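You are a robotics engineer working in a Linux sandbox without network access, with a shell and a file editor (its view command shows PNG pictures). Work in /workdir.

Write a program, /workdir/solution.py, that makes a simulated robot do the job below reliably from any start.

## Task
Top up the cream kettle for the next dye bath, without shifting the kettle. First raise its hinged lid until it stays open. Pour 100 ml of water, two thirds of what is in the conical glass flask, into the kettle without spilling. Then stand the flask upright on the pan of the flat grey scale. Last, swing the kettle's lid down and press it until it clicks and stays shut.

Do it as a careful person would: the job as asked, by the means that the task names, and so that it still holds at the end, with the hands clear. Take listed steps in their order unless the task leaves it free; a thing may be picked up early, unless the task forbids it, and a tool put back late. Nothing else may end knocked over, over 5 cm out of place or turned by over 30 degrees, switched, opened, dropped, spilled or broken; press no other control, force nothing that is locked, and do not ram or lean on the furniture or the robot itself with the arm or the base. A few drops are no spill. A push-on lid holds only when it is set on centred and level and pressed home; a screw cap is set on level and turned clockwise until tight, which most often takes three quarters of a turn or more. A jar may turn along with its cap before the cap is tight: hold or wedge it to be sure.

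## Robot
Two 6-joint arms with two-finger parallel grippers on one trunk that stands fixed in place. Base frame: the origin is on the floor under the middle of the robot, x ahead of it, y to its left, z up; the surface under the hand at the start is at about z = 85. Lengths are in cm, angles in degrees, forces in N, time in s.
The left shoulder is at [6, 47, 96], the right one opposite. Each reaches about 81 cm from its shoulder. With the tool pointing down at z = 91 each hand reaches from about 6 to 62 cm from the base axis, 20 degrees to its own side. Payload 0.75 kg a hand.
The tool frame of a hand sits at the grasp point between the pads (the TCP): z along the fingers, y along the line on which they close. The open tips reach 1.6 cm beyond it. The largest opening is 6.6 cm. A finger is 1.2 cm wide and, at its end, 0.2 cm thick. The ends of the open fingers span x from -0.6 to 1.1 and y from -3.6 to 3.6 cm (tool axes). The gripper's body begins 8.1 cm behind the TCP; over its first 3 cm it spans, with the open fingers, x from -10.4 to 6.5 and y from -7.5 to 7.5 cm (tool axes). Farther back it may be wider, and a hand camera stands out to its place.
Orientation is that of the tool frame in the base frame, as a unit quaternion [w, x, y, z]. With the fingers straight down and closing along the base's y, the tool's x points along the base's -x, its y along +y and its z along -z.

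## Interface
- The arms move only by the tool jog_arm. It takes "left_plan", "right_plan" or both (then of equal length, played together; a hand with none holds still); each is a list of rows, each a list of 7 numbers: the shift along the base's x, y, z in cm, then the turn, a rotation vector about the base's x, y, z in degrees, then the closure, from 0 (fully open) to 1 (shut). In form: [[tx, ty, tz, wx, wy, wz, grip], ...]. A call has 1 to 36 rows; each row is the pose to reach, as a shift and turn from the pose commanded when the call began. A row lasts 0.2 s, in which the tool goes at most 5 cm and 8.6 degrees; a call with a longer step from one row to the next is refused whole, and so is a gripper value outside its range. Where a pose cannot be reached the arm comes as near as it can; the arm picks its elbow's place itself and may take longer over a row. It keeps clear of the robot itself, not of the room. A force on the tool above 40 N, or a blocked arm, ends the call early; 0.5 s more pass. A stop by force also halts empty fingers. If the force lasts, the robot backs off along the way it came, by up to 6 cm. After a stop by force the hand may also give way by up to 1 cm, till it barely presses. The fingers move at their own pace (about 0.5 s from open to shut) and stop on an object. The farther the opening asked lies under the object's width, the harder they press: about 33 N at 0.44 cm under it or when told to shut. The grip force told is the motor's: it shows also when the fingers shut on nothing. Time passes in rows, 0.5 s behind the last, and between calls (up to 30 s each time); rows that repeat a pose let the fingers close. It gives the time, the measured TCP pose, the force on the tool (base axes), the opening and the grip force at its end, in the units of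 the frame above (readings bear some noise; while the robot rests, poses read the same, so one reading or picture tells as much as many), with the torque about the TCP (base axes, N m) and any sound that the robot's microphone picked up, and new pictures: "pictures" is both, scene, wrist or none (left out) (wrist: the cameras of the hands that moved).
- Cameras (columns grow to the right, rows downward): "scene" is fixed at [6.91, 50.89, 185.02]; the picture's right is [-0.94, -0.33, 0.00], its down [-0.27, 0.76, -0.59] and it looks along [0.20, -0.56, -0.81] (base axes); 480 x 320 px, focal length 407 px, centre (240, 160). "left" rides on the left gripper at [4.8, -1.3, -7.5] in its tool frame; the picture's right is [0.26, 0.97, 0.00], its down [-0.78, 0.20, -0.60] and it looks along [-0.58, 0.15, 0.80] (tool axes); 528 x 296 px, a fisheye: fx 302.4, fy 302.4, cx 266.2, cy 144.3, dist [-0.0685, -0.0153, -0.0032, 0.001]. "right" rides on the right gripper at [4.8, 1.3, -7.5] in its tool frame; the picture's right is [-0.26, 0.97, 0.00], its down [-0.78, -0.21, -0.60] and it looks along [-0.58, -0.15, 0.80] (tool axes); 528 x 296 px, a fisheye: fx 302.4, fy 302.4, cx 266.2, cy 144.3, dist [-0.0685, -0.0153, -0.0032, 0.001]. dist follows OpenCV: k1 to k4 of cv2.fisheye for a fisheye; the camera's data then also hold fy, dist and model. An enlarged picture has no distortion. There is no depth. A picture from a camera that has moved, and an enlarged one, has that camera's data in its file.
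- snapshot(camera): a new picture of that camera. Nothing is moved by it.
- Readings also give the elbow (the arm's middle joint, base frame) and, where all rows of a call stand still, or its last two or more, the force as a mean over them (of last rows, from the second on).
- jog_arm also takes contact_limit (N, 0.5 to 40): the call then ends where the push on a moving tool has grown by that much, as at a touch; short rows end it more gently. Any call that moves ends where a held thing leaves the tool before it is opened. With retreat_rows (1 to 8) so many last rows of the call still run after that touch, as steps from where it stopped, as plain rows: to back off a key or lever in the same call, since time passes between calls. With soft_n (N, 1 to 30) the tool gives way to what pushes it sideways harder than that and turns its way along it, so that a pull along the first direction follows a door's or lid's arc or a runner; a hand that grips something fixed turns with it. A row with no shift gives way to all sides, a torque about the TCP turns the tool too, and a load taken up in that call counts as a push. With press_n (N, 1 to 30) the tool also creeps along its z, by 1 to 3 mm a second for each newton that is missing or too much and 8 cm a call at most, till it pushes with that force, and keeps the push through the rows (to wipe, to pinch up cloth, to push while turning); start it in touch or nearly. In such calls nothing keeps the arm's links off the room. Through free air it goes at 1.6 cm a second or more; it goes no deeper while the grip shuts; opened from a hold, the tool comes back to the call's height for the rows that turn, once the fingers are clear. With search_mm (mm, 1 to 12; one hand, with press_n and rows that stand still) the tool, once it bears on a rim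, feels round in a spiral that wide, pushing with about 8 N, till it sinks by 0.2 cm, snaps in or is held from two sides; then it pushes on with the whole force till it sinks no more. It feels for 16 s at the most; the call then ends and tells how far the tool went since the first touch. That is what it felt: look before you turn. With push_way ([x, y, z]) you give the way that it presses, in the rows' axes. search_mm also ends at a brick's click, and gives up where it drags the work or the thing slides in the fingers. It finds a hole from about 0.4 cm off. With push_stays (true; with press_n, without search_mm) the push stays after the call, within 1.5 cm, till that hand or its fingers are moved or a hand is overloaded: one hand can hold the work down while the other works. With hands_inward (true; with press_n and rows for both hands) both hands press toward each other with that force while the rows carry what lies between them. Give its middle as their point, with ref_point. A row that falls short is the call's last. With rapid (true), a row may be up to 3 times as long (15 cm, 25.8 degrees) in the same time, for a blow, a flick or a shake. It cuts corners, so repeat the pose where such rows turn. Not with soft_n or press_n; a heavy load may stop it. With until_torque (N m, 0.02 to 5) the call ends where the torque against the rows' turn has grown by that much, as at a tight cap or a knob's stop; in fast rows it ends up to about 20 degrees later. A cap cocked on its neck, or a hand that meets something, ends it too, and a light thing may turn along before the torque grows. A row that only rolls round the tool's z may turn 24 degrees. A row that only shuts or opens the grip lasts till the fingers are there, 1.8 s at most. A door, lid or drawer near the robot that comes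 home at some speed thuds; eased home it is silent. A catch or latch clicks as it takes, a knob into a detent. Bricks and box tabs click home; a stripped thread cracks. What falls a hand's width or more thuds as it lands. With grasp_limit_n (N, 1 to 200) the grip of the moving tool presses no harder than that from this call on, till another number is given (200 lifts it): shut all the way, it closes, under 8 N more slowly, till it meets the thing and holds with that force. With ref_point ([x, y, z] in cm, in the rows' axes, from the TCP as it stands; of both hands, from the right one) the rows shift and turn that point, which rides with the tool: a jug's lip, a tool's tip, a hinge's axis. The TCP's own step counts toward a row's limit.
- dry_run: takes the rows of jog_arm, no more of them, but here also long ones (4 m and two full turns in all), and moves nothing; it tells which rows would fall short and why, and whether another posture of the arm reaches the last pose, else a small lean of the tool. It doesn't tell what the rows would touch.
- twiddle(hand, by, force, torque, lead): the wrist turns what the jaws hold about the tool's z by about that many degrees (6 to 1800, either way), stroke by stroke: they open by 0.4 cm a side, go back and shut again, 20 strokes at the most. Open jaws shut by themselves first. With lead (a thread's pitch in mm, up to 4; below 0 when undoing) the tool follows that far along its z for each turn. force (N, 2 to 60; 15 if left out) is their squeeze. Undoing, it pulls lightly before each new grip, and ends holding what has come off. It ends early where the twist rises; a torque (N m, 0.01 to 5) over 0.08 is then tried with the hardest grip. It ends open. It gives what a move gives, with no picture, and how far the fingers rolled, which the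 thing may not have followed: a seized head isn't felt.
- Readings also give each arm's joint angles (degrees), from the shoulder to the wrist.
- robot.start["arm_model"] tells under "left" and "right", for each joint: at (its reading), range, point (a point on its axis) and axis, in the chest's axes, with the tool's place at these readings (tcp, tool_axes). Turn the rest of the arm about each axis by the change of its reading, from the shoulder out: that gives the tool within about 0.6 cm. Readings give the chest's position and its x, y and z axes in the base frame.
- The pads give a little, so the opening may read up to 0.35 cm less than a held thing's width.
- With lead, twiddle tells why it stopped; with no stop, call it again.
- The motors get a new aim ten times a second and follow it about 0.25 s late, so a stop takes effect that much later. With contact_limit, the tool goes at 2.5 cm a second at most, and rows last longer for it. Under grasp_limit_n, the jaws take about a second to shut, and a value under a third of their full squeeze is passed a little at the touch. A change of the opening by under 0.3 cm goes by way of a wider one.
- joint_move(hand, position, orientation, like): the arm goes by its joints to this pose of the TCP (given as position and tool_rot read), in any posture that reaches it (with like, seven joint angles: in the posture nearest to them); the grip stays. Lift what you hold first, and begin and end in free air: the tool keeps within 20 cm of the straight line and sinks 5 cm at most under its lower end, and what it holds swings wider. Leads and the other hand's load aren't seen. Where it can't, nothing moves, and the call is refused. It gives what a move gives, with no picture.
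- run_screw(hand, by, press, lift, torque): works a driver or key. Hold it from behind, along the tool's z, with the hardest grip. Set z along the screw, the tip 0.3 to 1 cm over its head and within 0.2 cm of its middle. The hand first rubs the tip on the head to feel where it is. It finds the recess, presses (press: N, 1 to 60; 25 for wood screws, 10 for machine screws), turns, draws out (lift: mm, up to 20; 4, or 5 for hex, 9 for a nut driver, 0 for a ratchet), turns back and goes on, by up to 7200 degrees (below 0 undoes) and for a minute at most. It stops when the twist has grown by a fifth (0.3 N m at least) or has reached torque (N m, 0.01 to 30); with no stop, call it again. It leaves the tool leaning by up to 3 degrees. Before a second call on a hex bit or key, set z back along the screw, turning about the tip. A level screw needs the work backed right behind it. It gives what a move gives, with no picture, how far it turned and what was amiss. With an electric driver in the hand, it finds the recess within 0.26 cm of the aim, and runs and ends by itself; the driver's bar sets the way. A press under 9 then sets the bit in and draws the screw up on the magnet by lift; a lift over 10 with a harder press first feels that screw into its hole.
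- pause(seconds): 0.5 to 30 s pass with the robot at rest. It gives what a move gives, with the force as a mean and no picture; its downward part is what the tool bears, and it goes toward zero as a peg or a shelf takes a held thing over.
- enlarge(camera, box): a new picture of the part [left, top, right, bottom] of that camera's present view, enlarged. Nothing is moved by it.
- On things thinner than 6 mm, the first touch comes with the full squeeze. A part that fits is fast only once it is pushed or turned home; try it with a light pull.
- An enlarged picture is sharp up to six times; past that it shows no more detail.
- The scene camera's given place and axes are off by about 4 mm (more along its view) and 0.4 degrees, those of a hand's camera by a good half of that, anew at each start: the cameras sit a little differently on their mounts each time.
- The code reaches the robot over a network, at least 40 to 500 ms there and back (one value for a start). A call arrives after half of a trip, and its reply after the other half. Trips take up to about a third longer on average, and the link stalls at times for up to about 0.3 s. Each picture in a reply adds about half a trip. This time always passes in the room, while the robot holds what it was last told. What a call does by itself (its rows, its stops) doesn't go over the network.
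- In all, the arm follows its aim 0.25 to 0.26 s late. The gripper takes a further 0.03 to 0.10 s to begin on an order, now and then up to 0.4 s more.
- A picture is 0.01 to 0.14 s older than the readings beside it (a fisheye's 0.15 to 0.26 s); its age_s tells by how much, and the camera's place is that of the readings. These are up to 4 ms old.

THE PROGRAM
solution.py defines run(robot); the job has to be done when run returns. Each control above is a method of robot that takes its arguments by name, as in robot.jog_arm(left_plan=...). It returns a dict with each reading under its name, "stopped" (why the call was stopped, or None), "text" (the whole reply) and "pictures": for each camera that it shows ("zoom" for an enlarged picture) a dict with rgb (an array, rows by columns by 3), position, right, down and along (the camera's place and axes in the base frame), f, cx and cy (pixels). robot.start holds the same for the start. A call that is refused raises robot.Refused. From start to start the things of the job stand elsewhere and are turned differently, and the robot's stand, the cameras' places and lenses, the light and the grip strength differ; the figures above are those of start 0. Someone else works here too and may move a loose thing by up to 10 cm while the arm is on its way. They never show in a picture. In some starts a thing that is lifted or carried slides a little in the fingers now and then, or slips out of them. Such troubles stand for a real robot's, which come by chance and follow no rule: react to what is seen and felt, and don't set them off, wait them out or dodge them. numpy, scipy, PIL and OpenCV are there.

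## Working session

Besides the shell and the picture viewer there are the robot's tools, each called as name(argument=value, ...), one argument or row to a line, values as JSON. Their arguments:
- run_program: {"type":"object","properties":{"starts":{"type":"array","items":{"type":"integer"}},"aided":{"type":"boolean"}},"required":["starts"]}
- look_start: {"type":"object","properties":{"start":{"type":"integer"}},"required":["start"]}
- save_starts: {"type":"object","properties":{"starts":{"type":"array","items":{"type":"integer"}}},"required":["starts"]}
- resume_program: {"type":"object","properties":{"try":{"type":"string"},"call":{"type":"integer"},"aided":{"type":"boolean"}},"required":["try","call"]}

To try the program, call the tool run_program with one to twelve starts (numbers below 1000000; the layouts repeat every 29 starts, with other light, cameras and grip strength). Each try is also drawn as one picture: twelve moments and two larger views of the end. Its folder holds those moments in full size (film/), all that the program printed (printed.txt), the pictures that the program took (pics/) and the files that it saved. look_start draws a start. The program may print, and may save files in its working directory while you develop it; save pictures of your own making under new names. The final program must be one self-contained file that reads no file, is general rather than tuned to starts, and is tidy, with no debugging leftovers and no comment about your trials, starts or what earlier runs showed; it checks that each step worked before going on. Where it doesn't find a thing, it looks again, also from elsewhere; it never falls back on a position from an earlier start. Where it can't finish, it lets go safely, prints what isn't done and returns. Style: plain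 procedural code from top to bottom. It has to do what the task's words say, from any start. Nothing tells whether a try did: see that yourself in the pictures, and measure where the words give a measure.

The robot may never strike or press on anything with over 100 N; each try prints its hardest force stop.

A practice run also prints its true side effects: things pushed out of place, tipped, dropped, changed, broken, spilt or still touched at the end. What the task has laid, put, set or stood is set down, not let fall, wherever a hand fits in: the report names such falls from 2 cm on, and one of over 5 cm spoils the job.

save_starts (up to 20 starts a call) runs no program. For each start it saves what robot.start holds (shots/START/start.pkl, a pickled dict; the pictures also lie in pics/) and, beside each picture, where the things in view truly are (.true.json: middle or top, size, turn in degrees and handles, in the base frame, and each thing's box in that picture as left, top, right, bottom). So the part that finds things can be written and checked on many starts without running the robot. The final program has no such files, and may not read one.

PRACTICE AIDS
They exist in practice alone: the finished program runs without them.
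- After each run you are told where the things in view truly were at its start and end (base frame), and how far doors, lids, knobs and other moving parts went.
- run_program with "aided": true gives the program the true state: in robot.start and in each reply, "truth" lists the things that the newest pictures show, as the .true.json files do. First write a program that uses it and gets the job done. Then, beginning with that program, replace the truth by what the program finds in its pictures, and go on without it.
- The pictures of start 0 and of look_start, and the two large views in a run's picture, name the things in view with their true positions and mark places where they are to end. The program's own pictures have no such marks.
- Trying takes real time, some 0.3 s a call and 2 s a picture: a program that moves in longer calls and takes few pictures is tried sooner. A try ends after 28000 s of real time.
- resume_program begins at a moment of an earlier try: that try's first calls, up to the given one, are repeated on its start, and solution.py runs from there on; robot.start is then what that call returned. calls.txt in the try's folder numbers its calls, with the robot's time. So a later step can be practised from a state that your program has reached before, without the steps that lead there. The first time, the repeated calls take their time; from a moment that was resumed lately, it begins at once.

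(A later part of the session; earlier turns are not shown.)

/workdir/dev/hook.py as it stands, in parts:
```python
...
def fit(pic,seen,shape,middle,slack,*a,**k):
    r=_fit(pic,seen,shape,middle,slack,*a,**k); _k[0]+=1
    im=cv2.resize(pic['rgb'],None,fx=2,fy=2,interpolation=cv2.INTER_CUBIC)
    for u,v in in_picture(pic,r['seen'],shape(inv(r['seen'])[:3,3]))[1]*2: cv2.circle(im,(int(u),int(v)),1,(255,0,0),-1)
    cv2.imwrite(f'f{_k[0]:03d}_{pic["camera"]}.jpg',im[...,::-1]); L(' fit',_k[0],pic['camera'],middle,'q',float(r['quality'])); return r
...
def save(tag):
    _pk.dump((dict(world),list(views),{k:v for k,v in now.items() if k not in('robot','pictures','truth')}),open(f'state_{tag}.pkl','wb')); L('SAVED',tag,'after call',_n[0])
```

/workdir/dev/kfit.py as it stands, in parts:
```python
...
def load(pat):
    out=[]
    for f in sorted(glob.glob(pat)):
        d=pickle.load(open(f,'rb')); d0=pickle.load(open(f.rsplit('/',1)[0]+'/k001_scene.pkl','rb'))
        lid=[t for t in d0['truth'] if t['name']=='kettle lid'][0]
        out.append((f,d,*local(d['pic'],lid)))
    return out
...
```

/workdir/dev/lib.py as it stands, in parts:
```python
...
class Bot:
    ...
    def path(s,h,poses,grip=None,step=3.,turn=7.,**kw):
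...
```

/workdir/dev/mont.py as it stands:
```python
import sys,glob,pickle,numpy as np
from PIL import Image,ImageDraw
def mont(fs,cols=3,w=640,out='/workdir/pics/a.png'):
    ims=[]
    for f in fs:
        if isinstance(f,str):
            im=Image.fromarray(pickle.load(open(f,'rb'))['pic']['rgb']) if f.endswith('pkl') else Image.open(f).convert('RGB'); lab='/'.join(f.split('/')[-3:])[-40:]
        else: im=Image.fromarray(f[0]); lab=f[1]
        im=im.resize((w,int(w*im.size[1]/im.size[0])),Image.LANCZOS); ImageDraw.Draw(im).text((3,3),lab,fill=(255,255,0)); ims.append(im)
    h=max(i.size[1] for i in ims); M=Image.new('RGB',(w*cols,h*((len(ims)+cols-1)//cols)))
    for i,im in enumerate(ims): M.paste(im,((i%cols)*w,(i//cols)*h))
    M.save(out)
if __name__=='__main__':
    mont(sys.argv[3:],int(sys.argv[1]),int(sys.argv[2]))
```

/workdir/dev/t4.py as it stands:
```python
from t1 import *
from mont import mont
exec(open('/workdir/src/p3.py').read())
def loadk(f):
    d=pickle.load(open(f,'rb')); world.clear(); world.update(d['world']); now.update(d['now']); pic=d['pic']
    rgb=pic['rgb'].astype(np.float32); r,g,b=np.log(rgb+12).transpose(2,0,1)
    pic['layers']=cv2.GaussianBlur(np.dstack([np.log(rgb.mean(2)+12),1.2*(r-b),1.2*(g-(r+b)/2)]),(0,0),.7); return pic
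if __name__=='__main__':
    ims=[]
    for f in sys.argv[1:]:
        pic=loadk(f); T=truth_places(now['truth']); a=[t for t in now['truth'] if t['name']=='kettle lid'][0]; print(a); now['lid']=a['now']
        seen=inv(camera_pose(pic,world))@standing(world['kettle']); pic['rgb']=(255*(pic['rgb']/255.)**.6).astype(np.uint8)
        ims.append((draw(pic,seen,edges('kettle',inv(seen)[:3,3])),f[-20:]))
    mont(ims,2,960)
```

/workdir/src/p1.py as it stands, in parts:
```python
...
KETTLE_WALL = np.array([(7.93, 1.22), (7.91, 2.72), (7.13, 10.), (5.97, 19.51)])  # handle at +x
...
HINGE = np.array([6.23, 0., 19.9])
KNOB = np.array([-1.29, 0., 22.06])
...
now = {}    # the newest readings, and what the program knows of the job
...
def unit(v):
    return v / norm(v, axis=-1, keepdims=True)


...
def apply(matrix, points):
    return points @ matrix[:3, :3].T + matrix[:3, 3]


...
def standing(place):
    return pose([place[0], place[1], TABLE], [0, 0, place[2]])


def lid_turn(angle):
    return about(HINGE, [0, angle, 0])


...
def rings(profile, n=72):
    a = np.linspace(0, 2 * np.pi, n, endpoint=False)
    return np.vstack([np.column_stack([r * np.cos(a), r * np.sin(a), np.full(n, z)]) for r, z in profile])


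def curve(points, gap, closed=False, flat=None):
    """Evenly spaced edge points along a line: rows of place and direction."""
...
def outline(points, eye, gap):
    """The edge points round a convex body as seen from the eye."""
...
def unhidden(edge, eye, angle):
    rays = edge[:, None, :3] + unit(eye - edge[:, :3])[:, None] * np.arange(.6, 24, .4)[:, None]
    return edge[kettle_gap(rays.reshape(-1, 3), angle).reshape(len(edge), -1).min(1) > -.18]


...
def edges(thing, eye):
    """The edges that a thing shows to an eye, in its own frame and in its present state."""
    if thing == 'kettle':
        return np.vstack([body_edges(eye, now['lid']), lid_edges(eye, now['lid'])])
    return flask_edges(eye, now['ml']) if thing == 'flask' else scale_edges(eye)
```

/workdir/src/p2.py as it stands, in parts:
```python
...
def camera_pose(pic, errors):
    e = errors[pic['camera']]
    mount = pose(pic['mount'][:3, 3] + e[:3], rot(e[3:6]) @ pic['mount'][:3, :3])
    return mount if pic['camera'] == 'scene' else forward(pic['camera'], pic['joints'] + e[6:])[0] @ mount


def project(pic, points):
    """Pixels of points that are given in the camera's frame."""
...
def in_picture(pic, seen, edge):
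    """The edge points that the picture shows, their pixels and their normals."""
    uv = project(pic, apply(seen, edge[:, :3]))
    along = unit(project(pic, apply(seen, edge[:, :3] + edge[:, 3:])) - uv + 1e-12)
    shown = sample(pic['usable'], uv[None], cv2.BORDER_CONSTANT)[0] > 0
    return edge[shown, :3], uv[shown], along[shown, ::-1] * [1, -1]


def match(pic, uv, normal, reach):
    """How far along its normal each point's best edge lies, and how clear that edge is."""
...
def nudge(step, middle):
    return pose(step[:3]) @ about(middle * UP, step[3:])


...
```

View /workdir/pics/a.png

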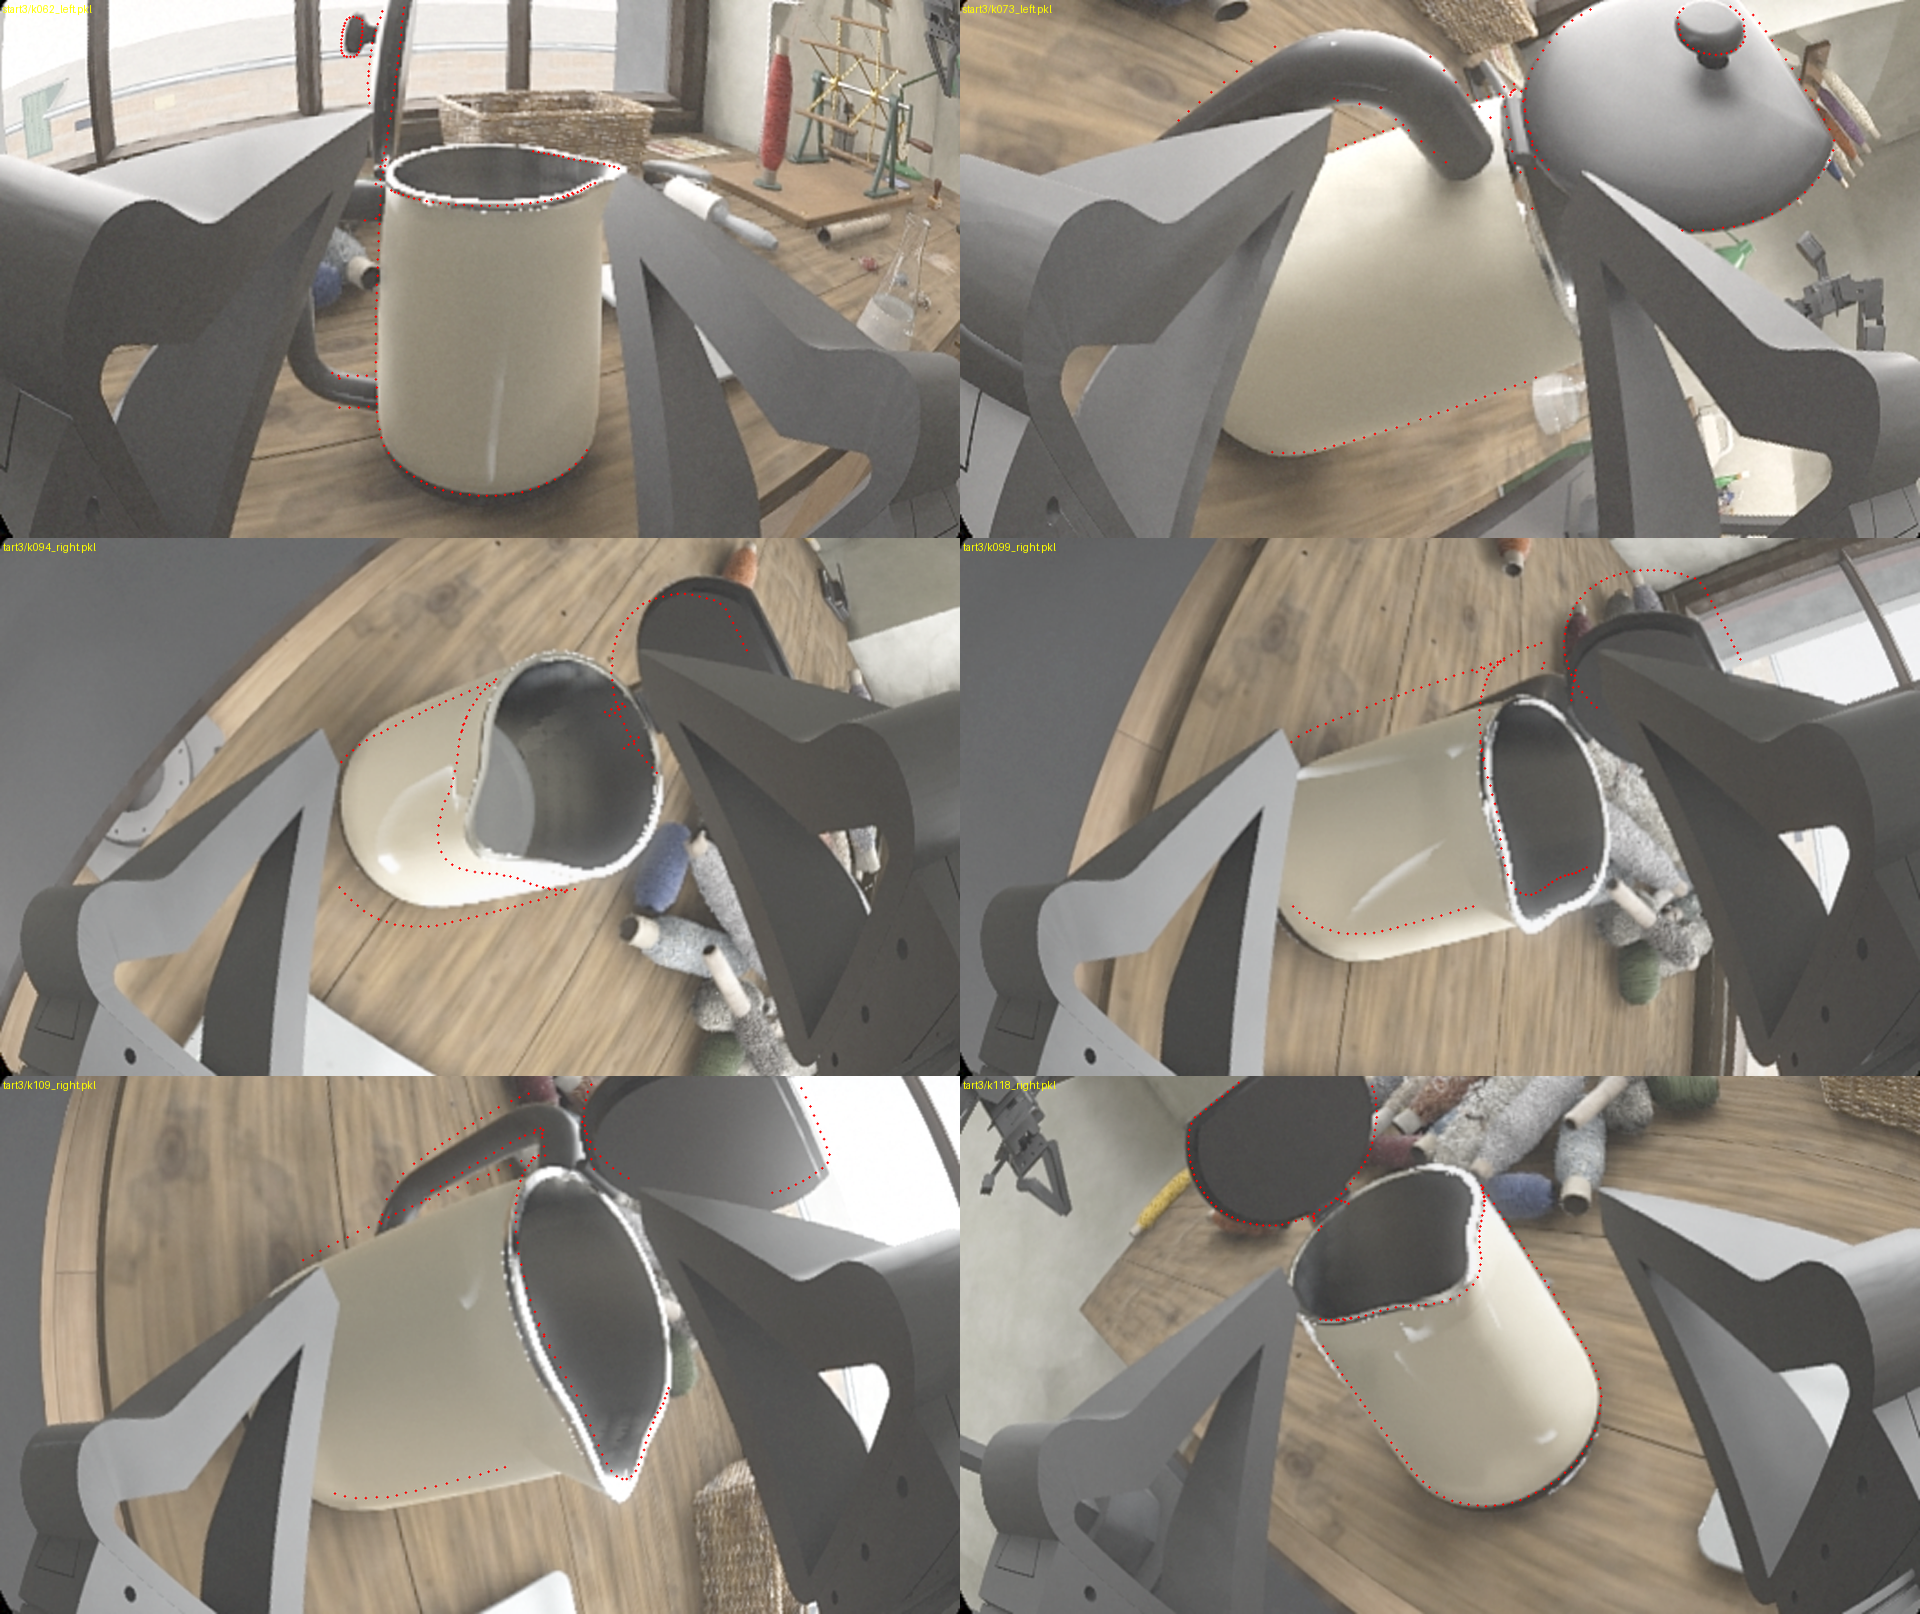

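```bash
cd /workdir/dev; cat > t6.py <<'E'
from t4 import *
import glob
from scipy.spatial import cKDTree
G=dict(rb=7.93,zb=1.22,rm=7.91,r2=7.13,rt=5.97,zt=19.51,rl=5.93,l0=19.6,l1=19.9,d0=20.2,d1=20.45,d2=20.72,front=-4.33,hx=6.1,hz=19.9,kx=-1.4,kz=22.06,kr=1.15,kh=.41,kq=.85,rs=2.16,ws=.31,zs=19.47,bx=6.23,bz=19.9,br=.35,gx=12.6,g1=18.07,g2=17.77,g3=16.37,g5=5.85,g6=4.,gr=1.13)
def parts(G,eye,angle):
    g=type('G',(),G); out=[]
    KETTLE_WALL[:]=[(g.rb,g.zb),(g.rm,2.72),(g.r2,10),(g.rt,g.zt)]; HINGE[:]=[g.hx,0,g.hz]; KNOB[:]=[g.kx,0,g.kz]
    lid=rings([(g.rl,g.l0),(g.rl,g.l1),(5,g.d0),(3.56,g.d1),(1.78,g.d2)]); lid[:,0]=np.maximum(lid[:,0],g.front)
    rim=outline(apply(lid_turn(angle),lid),eye,.4)
    if angle<10: rim=rim[(((eye-rim[:,:3])*rim[:,:3])[:,:2].sum(1)<0)|(rim[:,0]<g.front+.3)]
    out.append(rim)
    out.append(outline(apply(lid_turn(angle),rings([(g.kq,-g.kh),(g.kr,-.15),(g.kr,.15),(g.kq,g.kh)],36)+KNOB),eye,.2))
    wall=outline(rings(KETTLE_WALL),eye,.6); out.append(wall[(wall[:,2]<19.2)&((wall[:,0]>-4.2)|(wall[:,2]<12))])
    rim=curve(rings(KETTLE_WALL[-1:]),.4,True); out.append(rim[((((eye-rim[:,:3])*rim[:,:3])[:,:2].sum(1)>0))&(abs(rim[:,0]-.6)<4.8)])
    a=np.radians(np.linspace(-55,55,45)); r=g.rt+g.rs*np.exp(-(a/g.ws)**2)
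    out.append(curve(np.column_stack([-r*np.cos(a),r*np.sin(a),np.full(45,g.zs)]),.4))
    grip=curve(np.array([[6.2,0,g.g1],[10.4,0,g.g2],[g.gx-.5,0,g.g3],[g.gx,0,14.57],[g.gx,0,g.g5],[11.1,0,g.g6],[8,0,g.g6]]),.7)
    ac=np.hstack([g.gr*unit(np.cross(grip[:,3:],grip[:,:3]-eye)),0*grip[:,3:]]); out+=[grip+ac,grip-ac]
    if eye[0]>-3 and angle<10: out.append(outline(rings([(g.br,-1.9),(g.br,1.9)],16)[:,[0,2,1]]+[g.bx,0,g.bz],eye,.4))
    return np.vstack([np.c_[o,np.full(len(o),i)] for i,o in enumerate(out)])
D=[]
for run in ['011_start2','011_start3','012_start3','013_start1','013_start3']:
    fs=sorted(glob.glob(f'../runs/{run}/k*.pkl')); W=pickle.load(open(fs[-1],'rb'))['world']; nsc={}
    for f in fs[2:]:
        pic=loadk(f); a=[t for t in now['truth'] if t['name']=='kettle lid']
        if not a or 'kettle' not in world: continue
        a=a[0]['now']; now['lid']=a
        if 1<a<81: continue
        if pic['camera']=='scene':
            if nsc.get(round(a),0)>=1 or pic['f']<800: continue
        seen=inv(camera_pose(pic,W))@standing(W['kettle']); r=fit(pic,seen,lambda e:edges('kettle',e),14,[.4]*3+[.6]*3)
        if r['quality']>.42: D.append([pic,r['seen'],seen,a]); nsc[round(a)]=nsc.get(round(a),0)+(pic['camera']=='scene')
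print(len(D),sum(d[3]>50 for d in D))
keys=list(G)
for it in range(10):
    A=np.eye(len(keys))*10; b=np.zeros(len(keys)); Q=[]
    for d in D:
        pic,seen,s0,a=d; r=fit(pic,seen,lambda e:unhidden(parts(G,e,a),e,a)[:,:6],14,[.15]*3+[.3]*3,(3,2.5)); seen=d[1]=r['seen']; Q.append((a>50,r['quality']))
        eye=inv(seen)[:3,3]; E=unhidden(parts(G,eye,a),eye,a); X,uv,n=in_picture(pic,seen,E[:,:6]); lab=E[cKDTree(E[:,:3]).query(X)[1],6]
        off,w=match(pic,uv,n,3.5 if it<5 else 2.5); tg=uv+n*off[:,None]
        def res(G):
            E2=parts(G,eye,a); u2=project(pic,apply(seen,E2[:,:3])); n2=unit(project(pic,apply(seen,E2[:,:3]+E2[:,3:6]))-u2)[:,::-1]*[1,-1]
            j=cKDTree(np.c_[u2,E2[:,6]*1000]).query(np.c_[tg,lab*1000])[1]; return ((u2[j]-tg)*n2[j]).sum(1)*np.sign((n2[j]*n).sum(1))
        r0=res(G); Wt=w/np.sqrt(1+(r0/.8)**2)
        J=np.column_stack([np.clip((res({**G,k:G[k]+.03})-r0)/.03,-60,60) for k in keys])*Wt[:,None]
        Jp=np.column_stack([((project(pic,apply(seen@nudge(e*1e-2,14),X))-uv)*n).sum(1)/1e-2 for e in np.eye(6)])*Wt[:,None]
        H=np.linalg.inv(Jp.T@Jp+np.diag(4/np.array([.15]*3+[.3]*3)**2)); A+=J.T@J-J.T@Jp@H@Jp.T@J; b+=J.T@(Wt*r0)
    A[keys.index('hz'),keys.index('hz')]+=1e6
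    for k,v in zip(keys,-np.linalg.solve(A,b)): G[k]+=float(np.clip(v*1.5,-.2,.2))*(.2 if k=='ws' else 1)
    Q=np.array(Q); 
    if it%3==0: print(Q[Q[:,0]==0,1].mean().round(3),Q[Q[:,0]==1,1].mean().round(3),{k:round(v,2) for k,v in G.items()},flush=True)
E
time python3 t6.py
```

```text
71 24
0.564 0.56 {'rb': 7.94, 'zb': 1.29, 'rm': 7.91, 'r2': 7.13, 'rt': 5.98, 'zt': 19.53, 'rl': 5.91, 'l0': 19.59, 'l1': 19.95, 'd0': 20.19, 'd1': 20.45, 'd2': 20.64, 'front': -4.28, 'hx': 6.18, 'hz': 19.9, 'kx': -1.34, 'kz': 22.08, 'kr': 1.17, 'kh': 0.45, 'kq': 0.87, 'rs': 2.13, 'ws': 0.31, 'zs': 19.5, 'bx': 6.25, 'bz': 19.92, 'br': 0.35, 'gx': 12.59, 'g1': 17.97, 'g2': 17.84, 'g3': 16.37, 'g5': 5.85, 'g6': 4.0, 'gr': 1.13}
0.584 0.601 {'rb': 7.94, 'zb': 1.32, 'rm': 7.91, 'r2': 7.14, 'rt': 5.98, 'zt': 19.56, 'rl': 5.9, 'l0': 19.59, 'l1': 20.0, 'd0': 20.08, 'd1': 20.49, 'd2': 20.61, 'front': -4.28, 'hx': 6.19, 'hz': 19.9, 'kx': -1.28, 'kz': 22.08, 'kr': 1.2, 'kh': 0.45, 'kq': 0.95, 'rs': 2.12, 'ws': 0.31, 'zs': 19.53, 'bx': 6.29, 'bz': 19.95, 'br': 0.36, 'gx': 12.57, 'g1': 17.74, 'g2': 17.95, 'g3': 16.38, 'g5': 5.87, 'g6': 4.01, 'gr': 1.14}
0.589 0.608 {'rb': 7.94, 'zb': 1.34, 'rm': 7.91, 'r2': 7.14, 'rt': 5.98, 'zt': 19.57, 'rl': 5.9, 'l0': 19.61, 'l1': 20.03, 'd0': 20.01, 'd1': 20.51, 'd2': 20.61, 'front': -4.28, 'hx': 6.2, 'hz': 19.9, 'kx': -1.28, 'kz': 22.09, 'kr': 1.19, 'kh': 0.42, 'kq': 1.01, 'rs': 2.11, 'ws': 0.31, 'zs': 19.55, 'bx': 6.31, 'bz': 19.96, 'br': 0.35, 'gx': 12.56, 'g1': 17.68, 'g2': 18.0, 'g3': 16.42, 'g5': 5.9, 'g6': 4.03, 'gr': 1.14}
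0.589 0.61 {'rb': 7.94, 'zb': 1.36, 'rm': 7.92, 'r2': 7.14, 'rt': 5.99, 'zt': 19.59, 'rl': 5.9, 'l0': 19.62, 'l1': 20.04, 'd0': 19.95, 'd1': 20.52, 'd2': 20.5, 'front': -4.29, 'hx': 6.2, 'hz': 19.9, 'kx': -1.27, 'kz': 22.11, 'kr': 1.19, 'kh': 0.4, 'kq': 1.05, 'rs': 2.11, 'ws': 0.31, 'zs': 19.57, 'bx': 6.32, 'bz': 19.97, 'br': 0.36, 'gx': 12.57, 'g1': 17.69, 'g2': 18.01, 'g3': 16.42, 'g5': 5.88, 'g6': 4.05, 'gr': 1.14}
real	0m54.801s
user	0m54.120s
sys	0m0.299s
```

```bash
cd /workdir; cat > solution.py <<'E'
import os
from PIL import Image
def run(robot):
    print(os.path.exists('/workdir/runs/012_start3/state_open.pkl'), os.getcwd())
    for i,w in enumerate((4.6,3.6,3.0,2.6,2.2,0)):
        o=robot.jog_arm(left_plan=[[0,0,0,0,0,0,1-w/6.6]]*2,grasp_limit_n=10,pictures='both')
        Image.fromarray(o['pictures']['left']['rgb']).save(f'g{i}.png')
        print(w,o['left_gripper_width'],o['left_grip_force'],[t['now'] for t in o['truth'] if t['name']=='kettle lid'])
E
```

```text
(no output)
```

resume_program(
  try="012_start3",
  call=56,
  aided=true,
)

```text
start 3: the program ran to its end; ended at 83 s after 6 calls; force stops 0; side effects: kettle lid is still touched; picture: runs/014_start3/film.png
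truly, at the start (base frame, cm): kettle lid middle [38.0, 11.5, 104.9], turned to -0.0 degrees (shut 0.0, open 82.0); conical flask middle [28.9, -35.0, 92.2], turned 40.0 degrees; kettle middle [38.9, 14.2, 94.8], turned 72.0 degrees; yarn scale pan top [45.8, -15.0, 86.8], turned -90.0 degrees; wad of wool waste middle [29.5, -50.5, 85.7], turned 10.0 degrees; wad of wool waste middle [35.0, -53.5, 85.7], turned -40.0 degrees; wad of wool waste middle [41.0, -51.5, 85.7], turned -90.0 degrees; empty paper tube middle [50.0, -64.0, 86.4], turned 90.0 degrees; yarn scale tare button middle [35.4, -20.5, 86.9], slid to -0.0 (shut 0.0, open 0.2); lint roller middle [60.2, -34.9, 87.6], turned 0.0 degrees; threaded madder yarn cop middle [70.0, -59.0, 101.8], turned -90.0 degrees; rust yarn cop middle [53.5, 72.5, 87.6], turned 83.0 degrees
truly, at the end (base frame, cm): kettle lid middle [39.8, 16.4, 110.6], turned to 79.9 degrees (shut 0.0, open 82.0); conical flask middle [28.9, -35.0, 92.2], turned 40.0 degrees; kettle middle [39.2, 14.5, 94.8], turned 70.0 degrees; yarn scale pan top [45.8, -15.0, 86.8], turned -90.0 degrees; kettle switch middle [49.1, 13.5, 87.2], turned to -0.0 degrees (shut 0.0, open 14.0); wad of wool waste middle [29.5, -50.5, 85.7], turned 10.0 degrees; wad of wool waste middle [35.0, -53.5, 85.7], turned -40.0 degrees; wad of wool waste middle [41.0, -51.5, 85.7], turned -90.0 degrees; navy yarn ball middle [60.6, 22.6, 87.3], turned -173.0 degrees; empty paper tube middle [50.0, -64.0, 86.4], turned 90.0 degrees; silver marl yarn cop middle [73.7, 23.2, 91.9], turned 83.0 degrees; yarn scale tare button middle [35.4, -20.5, 86.9], slid to -0.0 (shut 0.0, open 0.2); lint roller middle [60.2, -34.9, 87.6], turned 0.0 degrees; denim heather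 yarn cop middle [70.5, 18.5, 87.5], turned -70.0 degrees; shaggy cream yarn cop middle [73.6, 30.2, 90.1], turned 66.0 degrees; yarn scale middle [44.0, -15.0, 85.9], turned -90.0 degrees
truly, parts that move: kettle lid turns from 0 (shut) to 82 (open) degrees: -0 at the start, -0 to 82 on the way, 79.9 at the end; yarn scale tare button slides from 0 (shut) to 2 (open) mm: -0 at the start, -0 to -0 on the way, -0 at the end; kettle switch turns from 0 (shut) to 14 (open) degrees: -0 at the start, -0 to -0 on the way, -0 at the end
True /workdir/runs/014_start3
4.6 4.6 0.1 [82.0]
3.6 3.69 0.1 [82.0]
3.0 3.0 0.5 [80.9]
2.6 2.7 1.7 [81.0]
2.2 2.32 7.9 [79.9]
0 2.32 8.2 [79.9]
```

```bash
cd /workdir; R=$(ls -d runs/* | tail -1); python3 dev/mont.py 3 600 $R/g*.png
```

```text
(no output)
```

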